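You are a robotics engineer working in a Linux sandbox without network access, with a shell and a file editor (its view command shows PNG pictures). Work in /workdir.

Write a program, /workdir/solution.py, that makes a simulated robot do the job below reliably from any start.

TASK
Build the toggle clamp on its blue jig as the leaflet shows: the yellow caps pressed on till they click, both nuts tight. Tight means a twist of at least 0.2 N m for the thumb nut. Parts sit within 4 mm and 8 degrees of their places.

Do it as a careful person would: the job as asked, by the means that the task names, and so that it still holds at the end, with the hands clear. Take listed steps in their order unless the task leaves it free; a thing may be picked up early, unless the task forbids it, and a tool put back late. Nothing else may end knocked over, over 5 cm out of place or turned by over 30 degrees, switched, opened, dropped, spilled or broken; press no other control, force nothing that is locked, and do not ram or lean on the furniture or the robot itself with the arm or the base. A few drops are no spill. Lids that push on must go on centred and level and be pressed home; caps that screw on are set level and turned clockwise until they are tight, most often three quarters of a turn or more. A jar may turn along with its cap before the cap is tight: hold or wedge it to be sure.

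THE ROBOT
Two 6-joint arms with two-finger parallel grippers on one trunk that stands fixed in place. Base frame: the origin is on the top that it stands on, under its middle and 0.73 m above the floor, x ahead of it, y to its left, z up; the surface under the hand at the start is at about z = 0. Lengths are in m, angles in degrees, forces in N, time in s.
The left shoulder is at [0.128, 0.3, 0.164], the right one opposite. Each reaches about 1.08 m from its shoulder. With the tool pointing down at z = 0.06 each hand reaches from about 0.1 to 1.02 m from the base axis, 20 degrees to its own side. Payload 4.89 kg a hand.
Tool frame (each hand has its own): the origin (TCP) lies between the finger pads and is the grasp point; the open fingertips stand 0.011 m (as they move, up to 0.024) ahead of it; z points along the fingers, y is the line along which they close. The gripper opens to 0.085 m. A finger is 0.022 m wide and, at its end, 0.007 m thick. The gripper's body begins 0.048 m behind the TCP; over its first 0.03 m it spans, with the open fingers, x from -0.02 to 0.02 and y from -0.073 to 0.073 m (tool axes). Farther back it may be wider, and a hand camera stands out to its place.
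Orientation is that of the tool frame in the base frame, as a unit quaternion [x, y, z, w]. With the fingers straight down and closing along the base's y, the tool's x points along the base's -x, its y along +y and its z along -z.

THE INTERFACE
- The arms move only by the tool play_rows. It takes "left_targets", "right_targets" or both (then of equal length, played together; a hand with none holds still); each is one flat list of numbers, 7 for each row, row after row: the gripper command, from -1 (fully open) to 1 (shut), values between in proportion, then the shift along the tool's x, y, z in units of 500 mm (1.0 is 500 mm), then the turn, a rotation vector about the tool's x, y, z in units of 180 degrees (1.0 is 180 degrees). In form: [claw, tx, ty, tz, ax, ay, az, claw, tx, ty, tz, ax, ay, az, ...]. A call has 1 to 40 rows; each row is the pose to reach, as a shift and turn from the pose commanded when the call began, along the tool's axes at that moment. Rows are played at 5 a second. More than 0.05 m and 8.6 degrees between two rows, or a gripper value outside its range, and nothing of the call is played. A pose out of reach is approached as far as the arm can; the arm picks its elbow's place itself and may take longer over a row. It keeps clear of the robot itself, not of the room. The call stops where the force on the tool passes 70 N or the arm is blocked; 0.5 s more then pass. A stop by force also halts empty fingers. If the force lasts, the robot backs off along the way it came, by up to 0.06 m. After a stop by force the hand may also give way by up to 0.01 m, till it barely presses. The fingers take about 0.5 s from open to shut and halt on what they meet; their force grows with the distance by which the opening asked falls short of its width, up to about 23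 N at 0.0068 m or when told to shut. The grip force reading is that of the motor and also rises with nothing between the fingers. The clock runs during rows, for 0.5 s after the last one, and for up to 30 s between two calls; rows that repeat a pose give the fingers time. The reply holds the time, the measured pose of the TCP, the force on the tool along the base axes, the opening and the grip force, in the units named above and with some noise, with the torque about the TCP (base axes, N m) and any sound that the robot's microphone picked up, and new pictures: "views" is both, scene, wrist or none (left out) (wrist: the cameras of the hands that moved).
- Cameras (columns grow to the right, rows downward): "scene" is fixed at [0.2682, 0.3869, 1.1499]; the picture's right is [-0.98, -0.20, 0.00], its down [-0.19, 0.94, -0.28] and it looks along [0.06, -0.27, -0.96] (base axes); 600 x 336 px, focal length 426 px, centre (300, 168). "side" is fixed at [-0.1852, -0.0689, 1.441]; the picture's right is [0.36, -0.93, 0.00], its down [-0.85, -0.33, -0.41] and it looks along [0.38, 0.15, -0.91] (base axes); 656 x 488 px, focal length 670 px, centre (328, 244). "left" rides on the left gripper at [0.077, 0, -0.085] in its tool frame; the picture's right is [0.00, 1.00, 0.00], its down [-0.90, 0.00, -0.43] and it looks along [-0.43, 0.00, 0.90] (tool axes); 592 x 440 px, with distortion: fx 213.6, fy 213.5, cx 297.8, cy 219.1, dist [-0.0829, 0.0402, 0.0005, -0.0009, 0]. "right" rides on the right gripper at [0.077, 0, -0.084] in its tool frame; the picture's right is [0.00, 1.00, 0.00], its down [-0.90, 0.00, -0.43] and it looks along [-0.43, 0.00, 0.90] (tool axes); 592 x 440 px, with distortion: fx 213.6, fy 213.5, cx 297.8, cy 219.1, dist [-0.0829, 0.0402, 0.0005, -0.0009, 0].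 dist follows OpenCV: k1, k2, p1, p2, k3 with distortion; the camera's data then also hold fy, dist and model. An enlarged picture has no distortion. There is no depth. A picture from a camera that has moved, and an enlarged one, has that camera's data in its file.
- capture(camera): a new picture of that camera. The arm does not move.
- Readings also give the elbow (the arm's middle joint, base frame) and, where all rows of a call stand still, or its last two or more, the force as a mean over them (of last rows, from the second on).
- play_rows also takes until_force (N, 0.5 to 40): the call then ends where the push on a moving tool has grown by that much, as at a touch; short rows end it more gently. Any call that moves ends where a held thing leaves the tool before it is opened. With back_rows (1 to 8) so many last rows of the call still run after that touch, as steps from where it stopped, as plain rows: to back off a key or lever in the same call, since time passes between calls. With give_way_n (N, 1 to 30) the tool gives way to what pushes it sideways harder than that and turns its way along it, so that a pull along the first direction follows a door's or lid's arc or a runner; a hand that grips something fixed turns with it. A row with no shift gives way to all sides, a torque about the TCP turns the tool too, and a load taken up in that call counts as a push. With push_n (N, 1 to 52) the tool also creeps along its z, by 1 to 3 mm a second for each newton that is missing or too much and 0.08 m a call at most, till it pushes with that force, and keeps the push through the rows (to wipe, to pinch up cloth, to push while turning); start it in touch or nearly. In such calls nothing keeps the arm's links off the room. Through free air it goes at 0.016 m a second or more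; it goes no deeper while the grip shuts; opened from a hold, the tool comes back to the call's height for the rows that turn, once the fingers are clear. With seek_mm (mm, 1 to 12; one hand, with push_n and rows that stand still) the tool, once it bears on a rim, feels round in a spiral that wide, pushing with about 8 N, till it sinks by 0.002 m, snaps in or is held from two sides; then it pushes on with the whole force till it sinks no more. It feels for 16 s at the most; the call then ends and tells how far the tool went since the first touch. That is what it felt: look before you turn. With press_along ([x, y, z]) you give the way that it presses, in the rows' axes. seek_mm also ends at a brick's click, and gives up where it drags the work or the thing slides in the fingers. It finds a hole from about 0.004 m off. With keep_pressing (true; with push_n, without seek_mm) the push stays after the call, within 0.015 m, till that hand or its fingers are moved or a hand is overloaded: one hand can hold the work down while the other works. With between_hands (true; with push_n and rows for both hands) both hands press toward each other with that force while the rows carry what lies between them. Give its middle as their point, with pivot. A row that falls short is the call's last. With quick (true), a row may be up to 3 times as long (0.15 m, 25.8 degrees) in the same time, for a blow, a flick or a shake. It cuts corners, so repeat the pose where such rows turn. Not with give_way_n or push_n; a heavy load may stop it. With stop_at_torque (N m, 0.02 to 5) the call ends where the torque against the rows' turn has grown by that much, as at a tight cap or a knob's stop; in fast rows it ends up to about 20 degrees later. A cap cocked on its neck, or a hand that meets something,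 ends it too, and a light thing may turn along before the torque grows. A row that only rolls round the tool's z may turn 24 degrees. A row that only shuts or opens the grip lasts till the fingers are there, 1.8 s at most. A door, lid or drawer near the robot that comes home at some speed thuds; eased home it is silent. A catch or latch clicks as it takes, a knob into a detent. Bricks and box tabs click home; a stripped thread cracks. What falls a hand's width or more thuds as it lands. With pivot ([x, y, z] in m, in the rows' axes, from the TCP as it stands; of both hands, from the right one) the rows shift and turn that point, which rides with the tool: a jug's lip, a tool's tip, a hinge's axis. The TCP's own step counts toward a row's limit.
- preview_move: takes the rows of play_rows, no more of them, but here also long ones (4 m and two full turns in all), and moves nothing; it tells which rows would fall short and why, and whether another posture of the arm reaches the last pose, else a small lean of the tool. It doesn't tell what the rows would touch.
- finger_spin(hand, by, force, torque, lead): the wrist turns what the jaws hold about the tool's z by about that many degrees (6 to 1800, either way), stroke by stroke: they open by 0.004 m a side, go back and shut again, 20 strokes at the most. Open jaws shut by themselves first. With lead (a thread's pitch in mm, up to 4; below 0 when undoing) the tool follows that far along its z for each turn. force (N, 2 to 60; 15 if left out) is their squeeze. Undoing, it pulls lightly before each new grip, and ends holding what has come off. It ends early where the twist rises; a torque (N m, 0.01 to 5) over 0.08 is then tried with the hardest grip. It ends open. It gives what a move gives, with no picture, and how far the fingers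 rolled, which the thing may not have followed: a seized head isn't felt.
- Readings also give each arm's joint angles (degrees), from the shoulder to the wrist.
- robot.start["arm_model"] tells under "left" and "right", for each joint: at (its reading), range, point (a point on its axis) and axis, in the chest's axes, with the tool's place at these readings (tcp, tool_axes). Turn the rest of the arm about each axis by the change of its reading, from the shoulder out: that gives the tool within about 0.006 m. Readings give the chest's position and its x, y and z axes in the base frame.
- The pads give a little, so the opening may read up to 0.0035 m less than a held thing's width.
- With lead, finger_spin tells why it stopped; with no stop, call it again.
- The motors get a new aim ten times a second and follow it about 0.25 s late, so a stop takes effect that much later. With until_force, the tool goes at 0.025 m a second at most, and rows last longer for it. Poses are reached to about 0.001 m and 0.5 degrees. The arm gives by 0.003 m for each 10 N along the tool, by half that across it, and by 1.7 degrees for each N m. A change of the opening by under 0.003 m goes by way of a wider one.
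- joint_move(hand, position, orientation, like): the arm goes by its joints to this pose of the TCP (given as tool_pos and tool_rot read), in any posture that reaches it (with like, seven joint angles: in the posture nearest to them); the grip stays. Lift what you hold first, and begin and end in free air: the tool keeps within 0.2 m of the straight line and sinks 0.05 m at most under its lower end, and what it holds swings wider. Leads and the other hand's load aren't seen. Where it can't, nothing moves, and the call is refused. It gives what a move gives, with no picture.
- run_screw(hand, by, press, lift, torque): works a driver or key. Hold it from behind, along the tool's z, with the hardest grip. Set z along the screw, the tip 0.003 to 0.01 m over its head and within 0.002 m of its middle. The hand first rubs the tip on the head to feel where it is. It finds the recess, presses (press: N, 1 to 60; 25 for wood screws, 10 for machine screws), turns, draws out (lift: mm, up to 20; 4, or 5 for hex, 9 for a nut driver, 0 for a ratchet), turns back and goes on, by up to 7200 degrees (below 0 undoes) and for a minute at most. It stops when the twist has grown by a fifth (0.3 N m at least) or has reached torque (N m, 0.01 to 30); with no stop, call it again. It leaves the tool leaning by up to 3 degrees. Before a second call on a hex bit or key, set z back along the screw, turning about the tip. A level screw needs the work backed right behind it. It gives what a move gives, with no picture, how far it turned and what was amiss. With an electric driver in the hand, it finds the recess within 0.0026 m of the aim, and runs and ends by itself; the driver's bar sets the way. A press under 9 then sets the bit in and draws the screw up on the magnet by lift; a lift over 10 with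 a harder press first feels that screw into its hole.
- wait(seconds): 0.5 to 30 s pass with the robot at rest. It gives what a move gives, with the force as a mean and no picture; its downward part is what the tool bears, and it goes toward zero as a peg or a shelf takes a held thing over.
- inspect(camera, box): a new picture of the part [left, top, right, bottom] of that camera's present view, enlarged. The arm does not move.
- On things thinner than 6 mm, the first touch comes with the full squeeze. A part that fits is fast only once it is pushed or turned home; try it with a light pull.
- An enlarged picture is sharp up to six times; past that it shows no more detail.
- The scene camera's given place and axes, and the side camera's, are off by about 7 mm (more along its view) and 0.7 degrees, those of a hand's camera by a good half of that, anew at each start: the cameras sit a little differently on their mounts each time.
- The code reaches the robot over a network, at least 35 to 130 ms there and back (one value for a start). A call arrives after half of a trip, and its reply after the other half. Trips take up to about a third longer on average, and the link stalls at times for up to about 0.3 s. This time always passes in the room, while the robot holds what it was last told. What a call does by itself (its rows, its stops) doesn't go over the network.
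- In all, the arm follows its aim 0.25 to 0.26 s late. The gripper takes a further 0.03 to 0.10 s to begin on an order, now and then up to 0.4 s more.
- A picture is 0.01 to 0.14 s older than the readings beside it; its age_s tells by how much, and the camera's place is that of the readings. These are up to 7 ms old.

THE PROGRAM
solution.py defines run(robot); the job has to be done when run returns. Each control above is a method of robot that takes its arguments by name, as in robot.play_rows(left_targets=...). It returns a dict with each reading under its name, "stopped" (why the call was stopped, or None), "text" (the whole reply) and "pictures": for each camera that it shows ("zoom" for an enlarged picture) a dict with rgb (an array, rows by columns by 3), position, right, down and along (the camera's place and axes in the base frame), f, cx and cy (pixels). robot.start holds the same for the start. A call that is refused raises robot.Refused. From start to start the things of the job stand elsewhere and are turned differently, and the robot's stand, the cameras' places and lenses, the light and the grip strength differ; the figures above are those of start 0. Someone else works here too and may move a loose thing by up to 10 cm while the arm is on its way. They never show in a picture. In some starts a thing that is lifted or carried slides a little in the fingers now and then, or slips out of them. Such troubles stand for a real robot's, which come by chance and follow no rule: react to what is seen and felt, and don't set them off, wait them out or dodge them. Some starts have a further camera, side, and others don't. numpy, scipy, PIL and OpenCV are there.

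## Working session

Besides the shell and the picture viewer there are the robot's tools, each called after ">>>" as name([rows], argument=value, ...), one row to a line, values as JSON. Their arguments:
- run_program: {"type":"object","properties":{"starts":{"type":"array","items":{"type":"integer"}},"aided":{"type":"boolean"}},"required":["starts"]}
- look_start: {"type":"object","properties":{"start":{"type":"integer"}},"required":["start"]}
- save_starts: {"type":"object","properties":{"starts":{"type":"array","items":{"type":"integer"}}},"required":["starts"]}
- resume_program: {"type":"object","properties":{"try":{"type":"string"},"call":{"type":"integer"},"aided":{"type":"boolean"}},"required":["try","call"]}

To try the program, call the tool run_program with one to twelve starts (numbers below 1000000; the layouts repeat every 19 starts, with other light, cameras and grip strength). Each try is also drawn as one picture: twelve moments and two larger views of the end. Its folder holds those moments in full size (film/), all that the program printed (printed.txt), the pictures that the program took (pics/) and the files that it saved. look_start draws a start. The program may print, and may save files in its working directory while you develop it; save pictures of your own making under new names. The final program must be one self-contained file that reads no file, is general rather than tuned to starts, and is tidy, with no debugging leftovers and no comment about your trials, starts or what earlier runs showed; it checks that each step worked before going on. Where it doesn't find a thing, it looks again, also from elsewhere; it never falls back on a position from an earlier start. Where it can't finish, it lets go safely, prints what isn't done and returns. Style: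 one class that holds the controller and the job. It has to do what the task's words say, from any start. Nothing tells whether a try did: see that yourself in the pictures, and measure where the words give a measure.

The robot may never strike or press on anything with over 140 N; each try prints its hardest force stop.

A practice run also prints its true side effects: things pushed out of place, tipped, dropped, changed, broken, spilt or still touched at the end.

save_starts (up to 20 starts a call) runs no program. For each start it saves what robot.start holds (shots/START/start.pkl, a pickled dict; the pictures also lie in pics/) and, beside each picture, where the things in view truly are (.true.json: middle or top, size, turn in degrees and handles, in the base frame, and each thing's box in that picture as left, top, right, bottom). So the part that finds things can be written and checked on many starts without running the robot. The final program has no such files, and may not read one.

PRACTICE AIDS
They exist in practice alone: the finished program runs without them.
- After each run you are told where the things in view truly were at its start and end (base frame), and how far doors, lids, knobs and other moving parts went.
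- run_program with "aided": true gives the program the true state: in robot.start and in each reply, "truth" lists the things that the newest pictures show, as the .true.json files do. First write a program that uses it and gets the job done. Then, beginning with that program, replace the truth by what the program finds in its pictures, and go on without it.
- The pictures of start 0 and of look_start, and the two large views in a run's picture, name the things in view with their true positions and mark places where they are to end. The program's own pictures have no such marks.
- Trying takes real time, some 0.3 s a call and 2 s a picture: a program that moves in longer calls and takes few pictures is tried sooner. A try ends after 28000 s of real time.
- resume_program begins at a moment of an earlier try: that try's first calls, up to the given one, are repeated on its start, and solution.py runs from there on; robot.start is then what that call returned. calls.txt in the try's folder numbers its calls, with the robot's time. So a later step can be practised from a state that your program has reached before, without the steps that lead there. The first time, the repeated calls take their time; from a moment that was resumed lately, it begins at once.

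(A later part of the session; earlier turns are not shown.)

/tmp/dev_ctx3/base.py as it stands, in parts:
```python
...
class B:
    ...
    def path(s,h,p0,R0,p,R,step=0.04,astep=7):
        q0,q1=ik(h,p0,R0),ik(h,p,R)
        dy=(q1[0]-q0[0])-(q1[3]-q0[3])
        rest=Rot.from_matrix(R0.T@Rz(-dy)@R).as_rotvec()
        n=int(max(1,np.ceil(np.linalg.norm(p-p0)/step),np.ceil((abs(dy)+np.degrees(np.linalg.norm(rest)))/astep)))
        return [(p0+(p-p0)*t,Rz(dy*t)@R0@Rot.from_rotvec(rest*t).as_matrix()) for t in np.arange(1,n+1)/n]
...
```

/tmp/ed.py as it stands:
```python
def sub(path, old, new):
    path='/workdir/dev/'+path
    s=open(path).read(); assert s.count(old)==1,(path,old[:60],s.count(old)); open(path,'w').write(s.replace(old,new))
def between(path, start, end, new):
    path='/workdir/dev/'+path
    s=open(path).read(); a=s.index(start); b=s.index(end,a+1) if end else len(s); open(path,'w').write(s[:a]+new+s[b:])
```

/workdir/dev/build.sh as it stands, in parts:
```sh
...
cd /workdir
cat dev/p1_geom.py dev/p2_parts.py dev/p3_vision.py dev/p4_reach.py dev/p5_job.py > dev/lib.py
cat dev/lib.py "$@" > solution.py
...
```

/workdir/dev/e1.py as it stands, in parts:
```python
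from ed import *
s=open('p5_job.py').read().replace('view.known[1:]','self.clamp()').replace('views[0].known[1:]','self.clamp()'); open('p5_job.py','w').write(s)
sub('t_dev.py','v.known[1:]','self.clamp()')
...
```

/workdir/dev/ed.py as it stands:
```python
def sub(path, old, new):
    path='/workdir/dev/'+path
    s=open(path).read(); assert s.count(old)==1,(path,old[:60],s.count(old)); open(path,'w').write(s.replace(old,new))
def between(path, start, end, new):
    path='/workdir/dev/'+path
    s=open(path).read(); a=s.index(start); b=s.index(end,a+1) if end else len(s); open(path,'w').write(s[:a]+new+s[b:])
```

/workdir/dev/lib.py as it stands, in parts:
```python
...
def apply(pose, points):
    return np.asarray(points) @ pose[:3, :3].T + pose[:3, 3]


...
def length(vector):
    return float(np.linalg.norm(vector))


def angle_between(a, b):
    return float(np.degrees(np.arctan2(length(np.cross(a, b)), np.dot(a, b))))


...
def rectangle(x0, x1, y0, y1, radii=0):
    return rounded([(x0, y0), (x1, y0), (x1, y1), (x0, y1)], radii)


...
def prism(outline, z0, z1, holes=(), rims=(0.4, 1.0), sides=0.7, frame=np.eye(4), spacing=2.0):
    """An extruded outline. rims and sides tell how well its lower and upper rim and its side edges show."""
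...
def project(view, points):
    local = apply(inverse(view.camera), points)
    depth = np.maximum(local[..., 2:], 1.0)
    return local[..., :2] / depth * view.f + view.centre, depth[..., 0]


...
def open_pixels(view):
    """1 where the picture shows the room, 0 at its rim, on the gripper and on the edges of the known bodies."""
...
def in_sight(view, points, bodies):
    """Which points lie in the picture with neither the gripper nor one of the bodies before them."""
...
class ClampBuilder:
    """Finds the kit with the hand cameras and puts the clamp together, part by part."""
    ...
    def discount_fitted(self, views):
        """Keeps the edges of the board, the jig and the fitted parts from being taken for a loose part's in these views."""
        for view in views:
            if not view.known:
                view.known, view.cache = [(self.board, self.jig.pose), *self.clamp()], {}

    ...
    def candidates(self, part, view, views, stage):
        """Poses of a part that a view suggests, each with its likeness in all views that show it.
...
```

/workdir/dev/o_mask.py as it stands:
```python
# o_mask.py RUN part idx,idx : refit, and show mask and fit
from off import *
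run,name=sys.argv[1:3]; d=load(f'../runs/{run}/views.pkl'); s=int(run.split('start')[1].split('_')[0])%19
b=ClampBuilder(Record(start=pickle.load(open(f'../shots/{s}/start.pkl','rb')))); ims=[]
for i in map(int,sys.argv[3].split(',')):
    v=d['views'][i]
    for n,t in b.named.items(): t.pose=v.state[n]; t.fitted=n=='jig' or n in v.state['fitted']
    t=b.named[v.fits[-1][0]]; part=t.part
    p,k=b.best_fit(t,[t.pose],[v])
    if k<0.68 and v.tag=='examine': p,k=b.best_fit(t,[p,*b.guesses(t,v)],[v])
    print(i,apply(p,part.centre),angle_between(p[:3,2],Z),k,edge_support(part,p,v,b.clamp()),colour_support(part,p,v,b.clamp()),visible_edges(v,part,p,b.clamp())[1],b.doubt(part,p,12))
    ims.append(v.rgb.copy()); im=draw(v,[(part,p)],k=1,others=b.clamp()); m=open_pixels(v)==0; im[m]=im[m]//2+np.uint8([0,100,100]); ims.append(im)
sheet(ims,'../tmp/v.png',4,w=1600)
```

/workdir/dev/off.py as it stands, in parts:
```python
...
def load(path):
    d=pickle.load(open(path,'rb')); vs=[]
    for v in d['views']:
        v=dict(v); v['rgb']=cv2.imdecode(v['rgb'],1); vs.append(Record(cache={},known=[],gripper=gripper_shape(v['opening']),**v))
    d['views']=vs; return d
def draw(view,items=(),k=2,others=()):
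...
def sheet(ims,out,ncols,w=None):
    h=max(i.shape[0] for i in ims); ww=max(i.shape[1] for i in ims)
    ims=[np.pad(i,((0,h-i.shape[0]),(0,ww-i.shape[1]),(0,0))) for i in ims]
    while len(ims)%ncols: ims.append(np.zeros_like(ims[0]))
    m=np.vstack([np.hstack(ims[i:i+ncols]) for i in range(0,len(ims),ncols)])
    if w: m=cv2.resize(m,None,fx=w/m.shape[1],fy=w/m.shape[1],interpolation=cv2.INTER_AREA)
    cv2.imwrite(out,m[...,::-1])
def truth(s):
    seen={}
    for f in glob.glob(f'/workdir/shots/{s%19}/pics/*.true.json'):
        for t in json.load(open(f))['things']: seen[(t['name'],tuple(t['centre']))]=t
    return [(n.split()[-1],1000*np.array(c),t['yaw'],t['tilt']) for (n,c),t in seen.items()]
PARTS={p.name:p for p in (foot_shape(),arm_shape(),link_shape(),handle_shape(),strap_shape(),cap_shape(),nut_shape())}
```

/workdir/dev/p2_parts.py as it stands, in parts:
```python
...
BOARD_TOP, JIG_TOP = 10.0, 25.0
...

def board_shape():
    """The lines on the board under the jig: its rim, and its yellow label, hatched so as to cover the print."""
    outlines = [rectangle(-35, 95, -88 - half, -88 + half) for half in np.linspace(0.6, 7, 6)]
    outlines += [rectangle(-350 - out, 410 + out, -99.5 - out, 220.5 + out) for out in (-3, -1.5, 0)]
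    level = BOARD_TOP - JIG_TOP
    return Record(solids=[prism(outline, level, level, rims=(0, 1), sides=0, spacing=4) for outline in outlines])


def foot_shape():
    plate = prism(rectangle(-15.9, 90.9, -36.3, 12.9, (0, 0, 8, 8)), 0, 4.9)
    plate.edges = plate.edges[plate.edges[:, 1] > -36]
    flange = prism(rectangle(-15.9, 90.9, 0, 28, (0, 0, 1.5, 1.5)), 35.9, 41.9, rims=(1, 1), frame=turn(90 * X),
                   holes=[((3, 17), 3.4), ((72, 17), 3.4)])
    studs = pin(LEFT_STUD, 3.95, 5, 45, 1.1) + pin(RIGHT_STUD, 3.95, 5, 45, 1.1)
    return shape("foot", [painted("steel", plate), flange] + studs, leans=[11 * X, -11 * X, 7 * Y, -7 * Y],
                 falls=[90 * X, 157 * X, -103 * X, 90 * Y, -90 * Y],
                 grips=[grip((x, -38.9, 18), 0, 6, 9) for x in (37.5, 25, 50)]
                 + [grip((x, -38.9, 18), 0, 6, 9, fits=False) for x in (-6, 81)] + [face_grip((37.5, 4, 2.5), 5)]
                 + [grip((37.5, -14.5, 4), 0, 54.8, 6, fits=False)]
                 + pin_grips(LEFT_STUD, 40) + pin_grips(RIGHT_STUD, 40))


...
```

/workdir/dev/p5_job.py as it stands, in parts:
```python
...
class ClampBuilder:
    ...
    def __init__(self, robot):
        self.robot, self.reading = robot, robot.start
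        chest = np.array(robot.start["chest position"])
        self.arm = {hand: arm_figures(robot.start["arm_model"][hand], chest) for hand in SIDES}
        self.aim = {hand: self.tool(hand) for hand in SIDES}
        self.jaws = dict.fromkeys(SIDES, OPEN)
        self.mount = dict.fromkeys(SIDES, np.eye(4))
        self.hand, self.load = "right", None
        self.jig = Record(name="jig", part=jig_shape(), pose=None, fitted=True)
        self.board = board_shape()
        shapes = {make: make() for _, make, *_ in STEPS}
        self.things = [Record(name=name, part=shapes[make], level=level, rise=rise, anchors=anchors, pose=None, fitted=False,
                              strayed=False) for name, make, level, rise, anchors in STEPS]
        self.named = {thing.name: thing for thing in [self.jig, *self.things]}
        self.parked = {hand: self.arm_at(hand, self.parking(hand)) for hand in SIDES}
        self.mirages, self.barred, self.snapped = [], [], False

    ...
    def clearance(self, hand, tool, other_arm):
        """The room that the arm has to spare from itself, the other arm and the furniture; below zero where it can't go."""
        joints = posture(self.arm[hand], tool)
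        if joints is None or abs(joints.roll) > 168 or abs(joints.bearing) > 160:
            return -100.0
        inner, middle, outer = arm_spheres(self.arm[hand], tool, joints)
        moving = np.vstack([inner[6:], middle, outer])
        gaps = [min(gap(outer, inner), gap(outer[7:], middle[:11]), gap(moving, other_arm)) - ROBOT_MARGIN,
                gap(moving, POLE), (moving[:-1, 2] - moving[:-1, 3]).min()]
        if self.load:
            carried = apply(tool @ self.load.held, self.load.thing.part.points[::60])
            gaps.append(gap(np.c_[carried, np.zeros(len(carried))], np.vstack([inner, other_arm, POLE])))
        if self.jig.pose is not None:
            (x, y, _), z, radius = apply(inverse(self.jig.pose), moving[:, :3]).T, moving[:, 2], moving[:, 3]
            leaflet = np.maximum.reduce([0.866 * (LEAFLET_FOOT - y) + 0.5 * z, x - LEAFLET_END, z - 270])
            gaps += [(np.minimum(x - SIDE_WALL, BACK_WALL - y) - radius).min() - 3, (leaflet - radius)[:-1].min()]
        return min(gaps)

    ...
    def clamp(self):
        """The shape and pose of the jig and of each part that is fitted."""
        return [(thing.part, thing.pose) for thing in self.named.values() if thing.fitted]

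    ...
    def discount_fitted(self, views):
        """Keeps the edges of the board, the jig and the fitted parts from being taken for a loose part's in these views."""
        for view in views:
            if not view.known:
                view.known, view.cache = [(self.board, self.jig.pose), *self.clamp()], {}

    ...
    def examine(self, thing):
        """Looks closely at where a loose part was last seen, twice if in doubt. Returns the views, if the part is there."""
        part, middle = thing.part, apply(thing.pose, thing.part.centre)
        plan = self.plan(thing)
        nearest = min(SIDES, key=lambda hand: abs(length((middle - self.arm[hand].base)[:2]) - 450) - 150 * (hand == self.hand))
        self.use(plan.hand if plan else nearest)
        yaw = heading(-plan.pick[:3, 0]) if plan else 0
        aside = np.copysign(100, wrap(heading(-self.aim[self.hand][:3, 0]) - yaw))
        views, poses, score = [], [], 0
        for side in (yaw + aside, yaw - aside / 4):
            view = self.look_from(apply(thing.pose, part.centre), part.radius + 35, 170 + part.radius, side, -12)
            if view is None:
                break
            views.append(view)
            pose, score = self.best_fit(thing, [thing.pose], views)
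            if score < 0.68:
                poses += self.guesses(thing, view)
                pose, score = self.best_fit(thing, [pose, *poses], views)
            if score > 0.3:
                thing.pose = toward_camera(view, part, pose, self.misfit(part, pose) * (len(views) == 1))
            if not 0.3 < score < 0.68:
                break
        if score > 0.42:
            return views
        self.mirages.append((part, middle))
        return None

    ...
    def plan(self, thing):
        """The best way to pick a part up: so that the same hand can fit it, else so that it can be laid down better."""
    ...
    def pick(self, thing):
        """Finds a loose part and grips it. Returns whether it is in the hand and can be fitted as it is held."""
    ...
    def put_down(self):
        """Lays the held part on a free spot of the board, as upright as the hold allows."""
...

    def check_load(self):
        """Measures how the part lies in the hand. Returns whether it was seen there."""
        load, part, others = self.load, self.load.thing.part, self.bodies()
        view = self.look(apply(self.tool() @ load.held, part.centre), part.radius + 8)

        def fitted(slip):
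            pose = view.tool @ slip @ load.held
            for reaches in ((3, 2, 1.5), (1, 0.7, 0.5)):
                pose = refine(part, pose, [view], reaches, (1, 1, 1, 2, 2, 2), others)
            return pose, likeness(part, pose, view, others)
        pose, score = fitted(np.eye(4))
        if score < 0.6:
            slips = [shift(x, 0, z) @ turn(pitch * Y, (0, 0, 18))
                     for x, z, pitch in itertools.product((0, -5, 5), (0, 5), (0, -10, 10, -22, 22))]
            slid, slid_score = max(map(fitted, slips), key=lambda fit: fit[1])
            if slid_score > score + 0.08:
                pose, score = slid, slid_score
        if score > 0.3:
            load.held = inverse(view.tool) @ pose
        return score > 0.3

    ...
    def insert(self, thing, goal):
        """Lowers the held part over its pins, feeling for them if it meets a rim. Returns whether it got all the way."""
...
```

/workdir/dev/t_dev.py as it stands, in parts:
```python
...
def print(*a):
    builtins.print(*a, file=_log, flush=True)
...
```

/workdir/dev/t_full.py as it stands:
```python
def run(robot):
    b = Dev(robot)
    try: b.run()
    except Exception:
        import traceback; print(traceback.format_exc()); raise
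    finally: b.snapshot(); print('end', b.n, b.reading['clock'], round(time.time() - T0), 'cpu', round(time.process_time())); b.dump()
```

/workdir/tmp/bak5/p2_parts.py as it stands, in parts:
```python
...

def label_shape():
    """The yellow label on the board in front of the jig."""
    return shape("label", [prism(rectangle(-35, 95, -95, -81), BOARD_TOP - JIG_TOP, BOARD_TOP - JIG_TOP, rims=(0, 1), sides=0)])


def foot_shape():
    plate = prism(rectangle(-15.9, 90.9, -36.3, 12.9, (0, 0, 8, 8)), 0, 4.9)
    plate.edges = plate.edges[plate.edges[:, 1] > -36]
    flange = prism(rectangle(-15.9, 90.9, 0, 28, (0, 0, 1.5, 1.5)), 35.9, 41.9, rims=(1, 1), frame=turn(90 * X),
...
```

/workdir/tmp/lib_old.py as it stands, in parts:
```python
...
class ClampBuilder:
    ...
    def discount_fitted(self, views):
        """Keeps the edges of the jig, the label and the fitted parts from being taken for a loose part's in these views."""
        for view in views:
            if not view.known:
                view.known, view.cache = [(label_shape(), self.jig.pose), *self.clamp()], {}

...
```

```bash
cd /workdir/dev; cat > /tmp/e.py <<'E'
import sys; sys.path.insert(0,'/workdir/dev')
from ed import *
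sub('p5_job.py','''            plan = self.plan(thing)
            if plan is None:
                break
''','''            plan = self.plan(thing)
            if plan is None:
                return False
''')
sub('p5_job.py','''    def check_load(self):''','''    def make_room(self, thing):
        """Checks the loose parts next to one that can't be gripped, and lays those that are really there elsewhere."""
        points = apply(thing.pose, thing.part.points[::10])
        for other in self.things:
            if other is not thing and not other.fitted and other.pose is not None \\
                    and cdist(points[:, :2], apply(other.pose, other.part.points[::10])[:, :2]).min() < 30:
                if not self.examine(other):
                    other.pose = None
                elif self.pick(other) or self.load:
                    self.put_down()

    def check_load(self):''')
sub('p5_job.py','''            if self.load:
                self.put_down()
        raise RuntimeError(f"the {thing.name} could not be fitted")''','''            if self.load:
                self.put_down()
            elif self.plan(thing) is None:
                self.make_room(thing)
        raise RuntimeError(f"the {thing.name} could not be fitted")''')
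E
python3 /tmp/e.py; grep -n "thing.pose = None\|thing.pose, thing\|thing.pose =" p5_job.py
```

```text
388:            thing.pose = None
390:            thing.pose = self.search(thing, views)
407:        part, (x, y, z) = thing.part, apply(thing.pose, thing.part.centre)
415:        part, middle = thing.part, apply(thing.pose, thing.part.centre)
432:                thing.pose = toward_camera(view, part, pose, self.misfit(part, pose) * (len(views) == 1))
444:                view = self.look_from(apply(thing.pose, thing.part.centre), 190, 330, heading(-self.aim[self.hand][:3, 0]))
445:                thing.pose = self.search(thing, [view] if view else [])
522:                load.thing.pose = place
567:                thing.pose = None
595:                thing.pose = shift(*spot) @ turn(heading((tool @ load.held)[:3, 0]) * Z) @ shift(*-thing.part.centre * (1, 1, 0))
603:        points = apply(thing.pose, thing.part.points[::10])
712:            thing.pose = max(fits, key=lambda pose: likeness(part, pose, view))
725:                self.load, self.jaws[self.hand], thing.pose = load, 0, None
737:            thing.pose = refine(part, seat, views, (3, 2, 1.5, 1, 0.7, 0.5), (3, 3, 3, 3, 3, 3), others)
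740:                thing.pose = refine(part, seat, views, (1.5, 1, 0.7, 0.5), (1, 1, 0.01, 0.01, 0.01, 1), others)
```

```bash
cd /workdir/dev; cat > /tmp/e.py <<'E'
import sys; sys.path.insert(0,'/workdir/dev')
from ed import *
sub('p5_job.py','''                if not self.examine(other):
                    other.pose = None
                elif self.pick(other) or self.load:
                    self.put_down()
''','''                if self.examine(other):
                    self.pick(other)
                else:
                    other.pose = None
                if self.load:
                    self.put_down()
''')
sub('p5_job.py','''            elif self.plan(thing) is None:''','''            elif not thing.strayed and self.plan(thing) is None:''')
E
python3 /tmp/e.py; printf '\n\ndef run(robot):\n    ClampBuilder(robot).run()\n' > t_final.py; ./build.sh dev/t_dev.py dev/t_full.py; export OMP_NUM_THREADS=1; timeout 570 python3 o_bench.py 0 1 3 4 9 10 12 14 15 17 18
```

```text
0: 69s 223MB min 0.57
1: 57s 212MB min 0.59
3: 48s 203MB min 0.66
4: 51s 210MB min 0.65
9: 58s 218MB min 0.60
multiprocessing.pool.RemoteTraceback: 
"""
Traceback (most recent call last):
  File "/workdir/dev/o_bench.py", line 13, in one
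    C=[c for v in views for f in (0,1) for c in v.cache.get((t.part.name,f),[])]; k=max(c[1] for c in C if c[0] is t.pose); sc.append(k)
                                                                                    ~~~^^^^^^^^^^^^^^^^^^^^^^^^^^^^^^^^^^^
ValueError: max() iterable argument is empty
"""

The above exception was the direct cause of the following exception:

Traceback (most recent call last):
  File "/workdir/dev/o_bench.py", line 22, in <module>
    for o in p.imap(one,L): print(o,flush=True)
             ~~~~~~^^^^^^^
ValueError: max() iterable argument is empty
```

```bash
cd /workdir/dev; sed -i 's/for f in (0,1) for c/for f in range(4) for c/' o_bench.py; export OMP_NUM_THREADS=1; timeout 570 python3 o_bench.py 10 12 14 15 17 18 2 7
```

```text
10: 157s 227MB min 0.60
12: 92s 210MB min 0.56
14: 87s 229MB min 0.62
15: 183s 284MB (foot 0.33 false 0.34) [foot e21 yaw2 tilt16/14 k0.33] [left cap e3 yaw0 tilt18/88 k0.64] min 0.33
17: 54s 220MB (strap 0.62 false 0.49) min 0.62
18: 52s 228MB min 0.66
2: 67s 217MB min 0.58
7: 64s 239MB min 0.63
```

```bash
cd /workdir/dev; cat o_y.py; export OMP_NUM_THREADS=1; python3 o_y.py 15 foot; python3 -c "
from off import *
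print([t for t in truth(15) if t[0]=='foot'],[t for t in truth(10) if t[0] in PARTS])"
```

```text
from off import *
s=int(sys.argv[1]); d=load(f'../tmp/survey{s}.pkl'); views=[v for v in d['views'] if v.tag=='survey'][:6]
b=ClampBuilder(Record(start=pickle.load(open(f'../shots/{s}/start.pkl','rb')))); b.jig.pose=d['jig']; b.discount_fitted(views)
part=b.named[sys.argv[2]].part
out=[(v,c[0],c[1]) for st in (0,1) for v in views for c in b.candidates(part,v,views,st)]
out.sort(key=lambda c:-c[2]); ims=[]
print([x for x in truth(s) if x[0]==part.name])
for v,p,sc in out[:16]:
    c=project(v,apply(p,part.centre))[0].astype(int); k=5
    im=np.pad(draw(v,[(part,p)],k=k),((200,200),(200,200),(0,0))); im=im[c[1]*k+100:c[1]*k+300,c[0]*k+100:c[0]*k+300].copy(); cv2.putText(im,f'{sc:.2f} e{edge_support(part,p,v):.2f} c{colour_support(part,p,v):.2f}',(5,18),0,0.5,(255,0,0),2); ims.append(im)
    print(round(sc,2),apply(p,part.centre),angle_between(p[:3,2],Z))
sheet(ims,'../tmp/b.png',8)
[('foot', array([233., 364.,  30.]), 6.0, 14)]
0.33 [241.13 348.68  41.69] 15.726142593678409
0.31 [311.2  222.54  38.64] 7.286935670763612
0.31 [311.25 222.31  39.61] 7.096561950509592
0.3 [234.22 360.72  32.72] 4.335865659176426
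0.28 [233.4  353.92  20.88] 163.41893674588812
0.28 [508.6  406.11  32.35] 17.835501853912557
0.27 [ 339.06 -314.7    61.77] 90.99051988745815
0.27 [ 353.57 -323.65   62.89] 91.72590341749263
0.27 [507.94 405.78  33.51] 17.444893862974624
0.26 [317.28 226.57  30.41] 153.23655002210216
0.25 [509.23 406.95  31.21] 17.050137961817892
0.24 [284.68 225.78  36.34] 8.045871636988396
0.23 [314.97 216.19  40.39] 84.4390248616695
0.23 [234.04 368.25  33.42] 1.5949756073395096
0.22 [506.64 405.88  35.82] 16.09512820543242
0.22 [234.99 357.49  30.79] 9.790424903917625
[('foot', array([233., 364.,  30.]), 6.0, 14)] [('foot', array([202., 266.,  32.]), 121.0, 0), ('arm', array([414., 263.,  25.]), 117.0, 0), ('link', array([151., -22.,  23.]), 64.0, 15), ('handle', array([501.,  47.,  14.]), -47.0, 5), ('strap', array([ 391., -306.,   18.]), 164.0, 0), ('cap', array([ 249., -369.,    6.]), 84.0, 0), ('cap', array([ 386., -206.,   16.]), 92.0, 0), ('nut', array([ 222., -326.,   17.]), -80.0, 0), ('nut', array([ 399., -148.,   17.]), -88.0, 0)]
```

View /workdir/tmp/b.png

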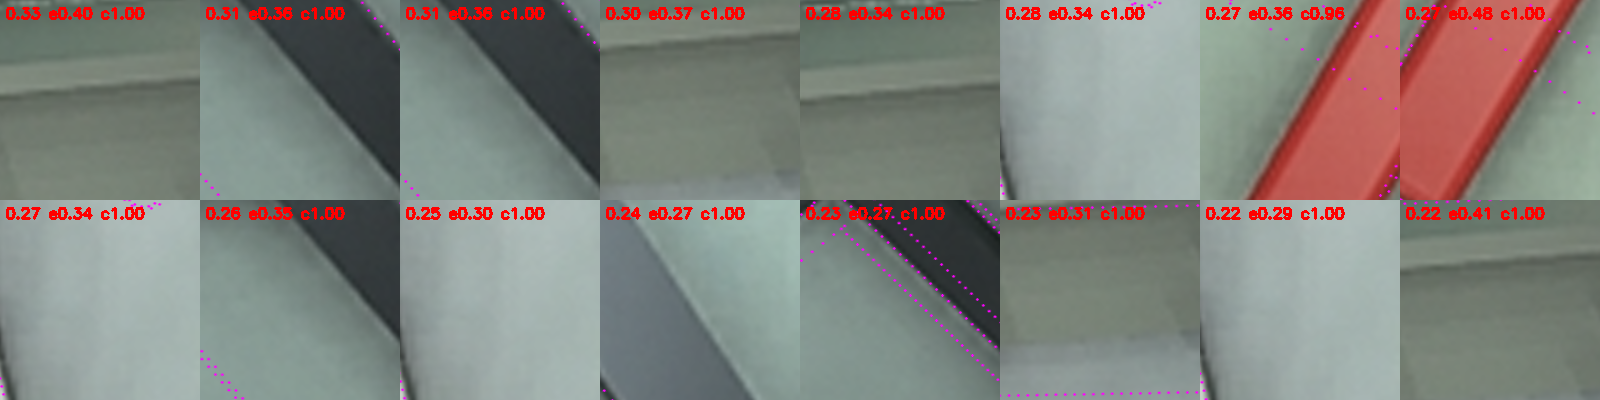

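```bash
cd /workdir/dev; export OMP_NUM_THREADS=1; cat > o_w.py <<'E'
from off import *
import importlib.util
s=int(sys.argv[1]); d=load(f'../tmp/survey{s}.pkl'); views=[v for v in d['views'] if v.tag=='survey'][:6]
start=pickle.load(open(f'../shots/{s}/start.pkl','rb'))
b=ClampBuilder(Record(start=start)); b.jig.pose=d['jig']; b.discount_fitted(views)
part=b.named[sys.argv[2]].part; c=[x for x in truth(s) if x[0]==part.name][0][1]; ims=[]
for v in views:
    if not in_sight(v,c[None],())[0]: continue
    C=[x for st in (0,) for x in b.candidates(part,v,views,st) if length(apply(x[0],part.centre)-c)<30]; C.sort(key=lambda x:-x[1])
    print([(round(x[1],2),apply(x[0],part.centre).round().tolist(),round(angle_between(x[0][:3,2],Z))) for x in C])
    im=draw(v,[(part,x[0]) for x in C[:1]],k=3); m=cv2.resize(open_pixels(v),None,fx=3,fy=3,interpolation=0)==0; im[m]=im[m]//4*3+np.uint8([0,60,60])
    q=(project(v,c)[0]*3).astype(int); ims.append(np.pad(im,((300,300),(300,300),(0,0)))[q[1]:q[1]+600,q[0]:q[0]+600].copy())
sheet(ims,'../tmp/b.png',3)
E
python3 o_w.py 15 foot; mkdir -p /tmp/old; cat ../tmp/bak5/p[1-5]_*.py > /tmp/old/lib.py; sed 's#/workdir/dev#/tmp/old#' off.py > /tmp/old/off.py; sed 's#\.\./#/workdir/#g; s#tmp/b.png#tmp/a.png#' o_w.py > /tmp/old/o_w.py; cd /tmp/old; python3 o_w.py 15 foot
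```

```text
[]
[(np.float64(0.33), [241.0, 349.0, 42.0], 16), (np.float64(0.3), [234.0, 361.0, 33.0], 4), (np.float64(0.23), [234.0, 368.0, 33.0], 2), (np.float64(0.22), [235.0, 357.0, 31.0], 10), (np.float64(0.22), [232.0, 357.0, 33.0], 2)]
[(np.float64(0.27), [238.0, 339.0, 34.0], 4), (np.float64(0.27), [238.0, 339.0, 33.0], 4)]
[(np.float64(0.56), [233.0, 364.0, 32.0], 14), (np.float64(0.42), [234.0, 363.0, 36.0], 11), (np.float64(0.36), [241.0, 349.0, 42.0], 16), (np.float64(0.3), [236.0, 367.0, 33.0], 8), (np.float64(0.3), [234.0, 370.0, 34.0], 17), (np.float64(0.3), [233.0, 361.0, 31.0], 7), (np.float64(0.28), [235.0, 357.0, 31.0], 11), (np.float64(0.24), [239.0, 361.0, 38.0], 4)]
```

View /workdir/tmp/b.png

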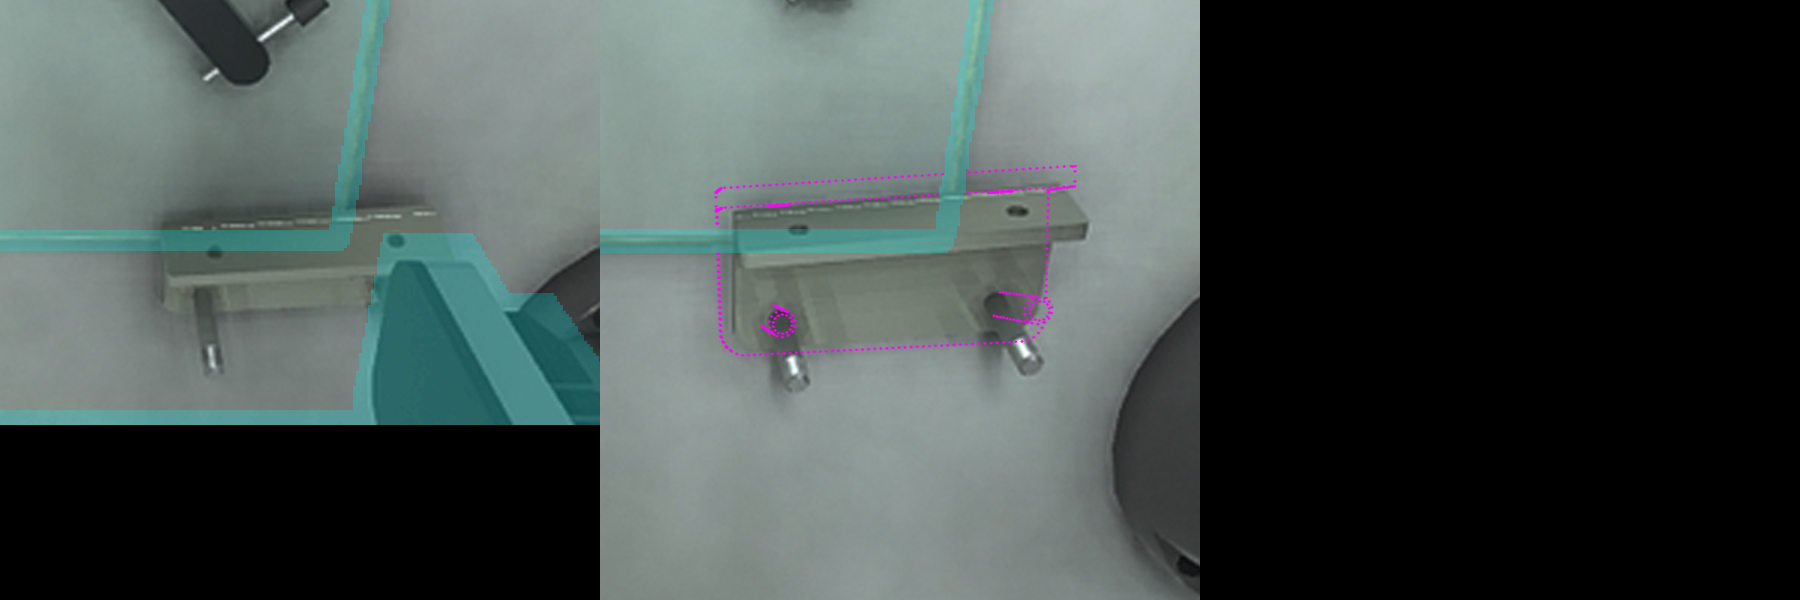

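```bash
cd /workdir/dev; cat > /tmp/e.py <<'E'
import sys; sys.path.insert(0,'/workdir/dev')
from ed import *
between('p2_parts.py','def board_shape','def foot_shape','''def label_shape():
    """The yellow label on the board in front of the jig, hatched so that its print counts among its edges."""
    level = BOARD_TOP - JIG_TOP
    return Record(solids=[prism(rectangle(-35, 95, -88 - half, -88 + half), level, level, rims=(0, 1), sides=0, spacing=4)
                          for half in np.linspace(0.6, 7, 6)])


''')
sub('p5_job.py','''[(self.board, self.jig.pose), *self.clamp()], {}''','''[(label_shape(), self.jig.pose), *self.clamp()], {}''')
sub('p5_job.py','''edges of the board, the jig and the fitted''','''edges of the label, the jig and the fitted''')
sub('p5_job.py','''        self.board = board_shape()
''','')
E
python3 /tmp/e.py; ./build.sh dev/t_dev.py dev/t_full.py; export OMP_NUM_THREADS=1; python3 o_mask.py 021_start23 nut 132,148,139,118; timeout 500 python3 o_bench.py 15 10 12 14 4 17
```

```text
132 [223.69 -83.02  17.47] 35.072578358110775 0.3094122651656001 0.3266605913034237 1.0 0.3286713286713286 1.055745450583842
148 [229.15 -78.3   26.22] 69.29068507257874 0.34548814324346905 0.36821302349109414 1.0 0.477667493796526 1.065776150910078
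139 [222.75 -50.46  22.95] 80.80816158437015 0.464920888536911 0.4650634231182458 1.0 0.7500000000000001 1.000306578140172
118 [226.09 -16.19  21.96] 107.01256149536161 0.21796116486661404 0.226182950486539 1.0 0.45410628019323684 1.0377213327197827
15: 94s 263MB min 0.55
10: 128s 220MB min 0.61
12: 96s 207MB min 0.56
14: 70s 214MB min 0.62
4: 50s 204MB min 0.64
17: 45s 214MB min 0.62
```

>>> run_program(starts=[38,39,47,48,52,53])

```text
start 38: the program ran to its end; ended at 790 s after 316 calls; force stops 0; side effects: none; picture: runs/022_start38/film.png
truly, at the start (base frame, m): clamp foot middle [0.297, 0.333, 0.032], turned -127.0 degrees; clamp arm middle [0.548, 0.133, 0.023], turned 4.0 degrees; short link middle [0.186, 0.391, 0.015], turned -58.0 degrees; clamp handle middle [0.425, -0.276, 0.017], turned 178.0 degrees; cover strap middle [0.553, 0.015, 0.014], turned -134.0 degrees; pivot cap middle [0.22, 0.167, 0.016], turned -20.0 degrees; pivot cap middle [0.169, 0.097, 0.006], turned 34.0 degrees; thumb nut middle [0.235, -0.194, 0.017], turned -79.0 degrees; thumb nut middle [0.42, -0.169, 0.017], turned 70.0 degrees; toggle clamp leaflet middle [0.649, 0.43, 0.133], turned -91.0 degrees; clamp jig middle [0.35, 0.07, 0.025], turned -90.0 degrees; toggle clamp kit board middle [0.373, 0.07, 0.006], turned -90.0 degrees
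truly, at the end (base frame, m): clamp foot middle [0.299, 0.062, 0.047], turned -91.0 degrees; clamp arm middle [0.35, 0.137, 0.045], turned -89.0 degrees; short link middle [0.334, 0.031, 0.045], turned -90.0 degrees; clamp handle middle [0.386, 0.015, 0.047], turned -91.0 degrees; cover strap middle [0.313, 0.062, 0.05], turned -90.0 degrees; pivot cap middle [0.355, 0.038, 0.059], turned -9.0 degrees; pivot cap middle [0.344, 0.078, 0.059], turned 31.0 degrees; thumb nut middle [0.313, 0.024, 0.066], turned -84.0 degrees; thumb nut middle [0.314, 0.099, 0.066], turned 52.0 degrees

start 39: the program ran to its end; ended at 758 s after 271 calls; force stops 0; side effects: none; picture: runs/022_start39/film.png
truly, at the start (base frame, m): clamp foot middle [0.179, 0.134, 0.028], turned -60.0 degrees; clamp arm middle [0.322, 0.387, 0.025], turned -128.0 degrees; short link middle [0.303, 0.26, 0.025], turned -148.0 degrees; clamp handle middle [0.533, -0.25, 0.017], turned -95.0 degrees; cover strap middle [0.393, -0.18, 0.018], turned -90.0 degrees; pivot cap middle [0.437, -0.203, 0.016], turned -7.0 degrees; pivot cap middle [0.48, 0.035, 0.016], turned -38.0 degrees; thumb nut middle [0.501, -0.094, 0.018], turned -91.0 degrees; thumb nut middle [0.331, -0.32, 0.009], turned -109.0 degrees; toggle clamp leaflet middle [0.648, 0.398, 0.133], turned -90.0 degrees; clamp jig middle [0.35, 0.07, 0.025], turned -90.0 degrees; toggle clamp kit board middle [0.373, 0.07, 0.006], turned -90.0 degrees
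truly, at the end (base frame, m): clamp foot middle [0.298, 0.061, 0.047], turned -90.0 degrees; clamp arm middle [0.349, 0.136, 0.045], turned -89.0 degrees; short link middle [0.334, 0.03, 0.045], turned -90.0 degrees; clamp handle middle [0.387, 0.015, 0.047], turned -90.0 degrees; cover strap middle [0.313, 0.061, 0.05], turned -90.0 degrees; pivot cap middle [0.343, 0.077, 0.059], turned 12.0 degrees; pivot cap middle [0.354, 0.037, 0.059], turned -51.0 degrees; thumb nut middle [0.313, 0.099, 0.066], turned -125.0 degrees; thumb nut middle [0.313, 0.024, 0.066], turned -144.0 degrees

start 47: the program ran to its end; ended at 850 s after 328 calls; force stops 0; side effects: none; picture: runs/022_start47/film.png
truly, at the start (base frame, m): clamp foot middle [0.25, 0.31, 0.032], turned 31.0 degrees; clamp arm middle [0.456, 0.245, 0.025], turned 100.0 degrees; short link middle [0.557, 0.047, 0.02], turned -72.0 degrees; clamp handle middle [0.507, -0.239, 0.017], turned -147.0 degrees; cover strap middle [0.175, 0.026, 0.014], turned 161.0 degrees; pivot cap middle [0.25, -0.317, 0.016], turned 157.0 degrees; pivot cap middle [0.251, -0.23, 0.016], turned 83.0 degrees; thumb nut middle [0.165, -0.132, 0.007], turned 127.0 degrees; thumb nut middle [0.498, -0.089, 0.017], turned 69.0 degrees; toggle clamp leaflet middle [0.645, 0.36, 0.133], turned -90.0 degrees; clamp jig middle [0.35, 0.02, 0.025], turned -90.0 degrees; toggle clamp kit board middle [0.373, 0.02, 0.006], turned -90.0 degrees
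truly, at the end (base frame, m): clamp foot middle [0.299, 0.012, 0.047], turned -90.0 degrees; clamp arm middle [0.349, 0.087, 0.045], turned -90.0 degrees; short link middle [0.334, -0.019, 0.045], turned -90.0 degrees; clamp handle middle [0.387, -0.035, 0.047], turned -90.0 degrees; cover strap middle [0.313, 0.012, 0.05], turned 90.0 degrees; pivot cap middle [0.355, -0.012, 0.059], turned 163.0 degrees; pivot cap middle [0.343, 0.028, 0.059], turned 83.0 degrees; thumb nut middle [0.313, -0.026, 0.066], turned 112.0 degrees; thumb nut middle [0.313, 0.049, 0.066], turned 19.0 degrees

start 48: the program ran to its end; ended at 921 s after 352 calls; force stops 0; side effects: none; picture: runs/022_start48/film.png
truly, at the start (base frame, m): clamp foot middle [0.202, 0.266, 0.032], turned 121.0 degrees; clamp arm middle [0.413, 0.263, 0.025], turned 117.0 degrees; short link middle [0.151, -0.022, 0.023], turned 64.0 degrees; clamp handle middle [0.501, 0.047, 0.014], turned -47.0 degrees; cover strap middle [0.391, -0.306, 0.018], turned 164.0 degrees; pivot cap middle [0.249, -0.369, 0.006], turned 84.0 degrees; pivot cap middle [0.386, -0.206, 0.016], turned 92.0 degrees; thumb nut middle [0.222, -0.326, 0.017], turned -80.0 degrees; thumb nut middle [0.399, -0.148, 0.017], turned -88.0 degrees; toggle clamp leaflet middle [0.595, 0.36, 0.133], turned -90.0 degrees; toggle clamp kit board middle [0.323, 0.02, 0.006], turned -90.0 degrees; clamp jig middle [0.3, 0.02, 0.025], turned -90.0 degrees
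truly, at the end (base frame, m): clamp foot middle [0.249, 0.012, 0.047], turned -90.0 degrees; clamp arm middle [0.3, 0.087, 0.045], turned -90.0 degrees; short link middle [0.284, -0.019, 0.045], turned -90.0 degrees; clamp handle middle [0.337, -0.034, 0.047], turned -90.0 degrees; cover strap middle [0.263, 0.012, 0.05], turned 90.0 degrees; pivot cap middle [0.305, -0.012, 0.059], turned 92.0 degrees; pivot cap middle [0.293, 0.028, 0.059], turned 88.0 degrees; thumb nut middle [0.263, -0.025, 0.066], turned -84.0 degrees; thumb nut middle [0.263, 0.05, 0.066], turned -114.0 degrees

start 52: the program ran to its end; ended at 904 s after 363 calls; force stops 0; side effects: none; picture: runs/022_start52/film.png
truly, at the start (base frame, m): clamp foot middle [0.267, 0.305, 0.032], turned 88.0 degrees; clamp arm middle [0.436, 0.216, 0.025], turned -1.0 degrees; short link middle [0.179, 0.236, 0.015], turned 151.0 degrees; clamp handle middle [0.465, -0.376, 0.017], turned 68.0 degrees; cover strap middle [0.54, -0.008, 0.014], turned -155.0 degrees; pivot cap middle [0.219, -0.151, 0.016], turned -117.0 degrees; pivot cap middle [0.303, -0.325, 0.016], turned -175.0 degrees; thumb nut middle [0.189, -0.262, 0.007], turned -53.0 degrees; thumb nut middle [0.197, -0.351, 0.007], turned 129.0 degrees; toggle clamp leaflet middle [0.645, 0.31, 0.133], turned -90.0 degrees; toggle clamp kit board middle [0.373, -0.03, 0.006], turned -90.0 degrees; clamp jig middle [0.35, -0.03, 0.025], turned -90.0 degrees
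truly, at the end (base frame, m): clamp foot middle [0.299, -0.038, 0.047], turned -91.0 degrees; clamp arm middle [0.35, 0.037, 0.045], turned -90.0 degrees; short link middle [0.334, -0.069, 0.045], turned -90.0 degrees; clamp handle middle [0.387, -0.085, 0.047], turned -91.0 degrees; cover strap middle [0.313, -0.037, 0.05], turned -91.0 degrees; pivot cap middle [0.354, -0.062, 0.059], turned -116.0 degrees; pivot cap middle [0.343, -0.022, 0.059], turned -165.0 degrees; thumb nut middle [0.314, 0.0, 0.066], turned -89.0 degrees; thumb nut middle [0.313, -0.075, 0.066], turned 122.0 degrees

start 53: the program ran to its end; ended at 1031 s after 364 calls; force stops 0; side effects: none; picture: runs/022_start53/film.png
truly, at the start (base frame, m): clamp foot middle [0.233, 0.364, 0.03], turned 6.0 degrees; clamp arm middle [0.301, 0.225, 0.025], turned -8.0 degrees; short link middle [0.521, 0.039, 0.025], turned 96.0 degrees; clamp handle middle [0.383, -0.282, 0.017], turned -165.0 degrees; cover strap middle [0.177, -0.251, 0.008], turned 50.0 degrees; pivot cap middle [0.215, -0.007, 0.016], turned 1.0 degrees; pivot cap middle [0.543, -0.105, 0.008], turned -92.0 degrees; thumb nut middle [0.337, -0.378, 0.017], turned 96.0 degrees; thumb nut middle [0.229, -0.369, 0.017], turned -1.0 degrees; toggle clamp leaflet middle [0.645, 0.31, 0.133], turned -90.0 degrees; toggle clamp kit board middle [0.373, -0.03, 0.006], turned -90.0 degrees; clamp jig middle [0.35, -0.03, 0.025], turned -90.0 degrees
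truly, at the end (base frame, m): clamp foot middle [0.299, -0.038, 0.047], turned -91.0 degrees; clamp arm middle [0.35, 0.037, 0.045], turned -90.0 degrees; short link middle [0.334, -0.069, 0.045], turned -90.0 degrees; clamp handle middle [0.387, -0.084, 0.047], turned -90.0 degrees; cover strap middle [0.313, -0.038, 0.05], turned -91.0 degrees; pivot cap middle [0.343, -0.022, 0.059], turned -3.0 degrees; pivot cap middle [0.355, -0.062, 0.059], turned -30.0 degrees; thumb nut middle [0.314, -0.001, 0.066], turned 74.0 degrees; thumb nut middle [0.313, -0.076, 0.066], turned -12.0 degrees
```

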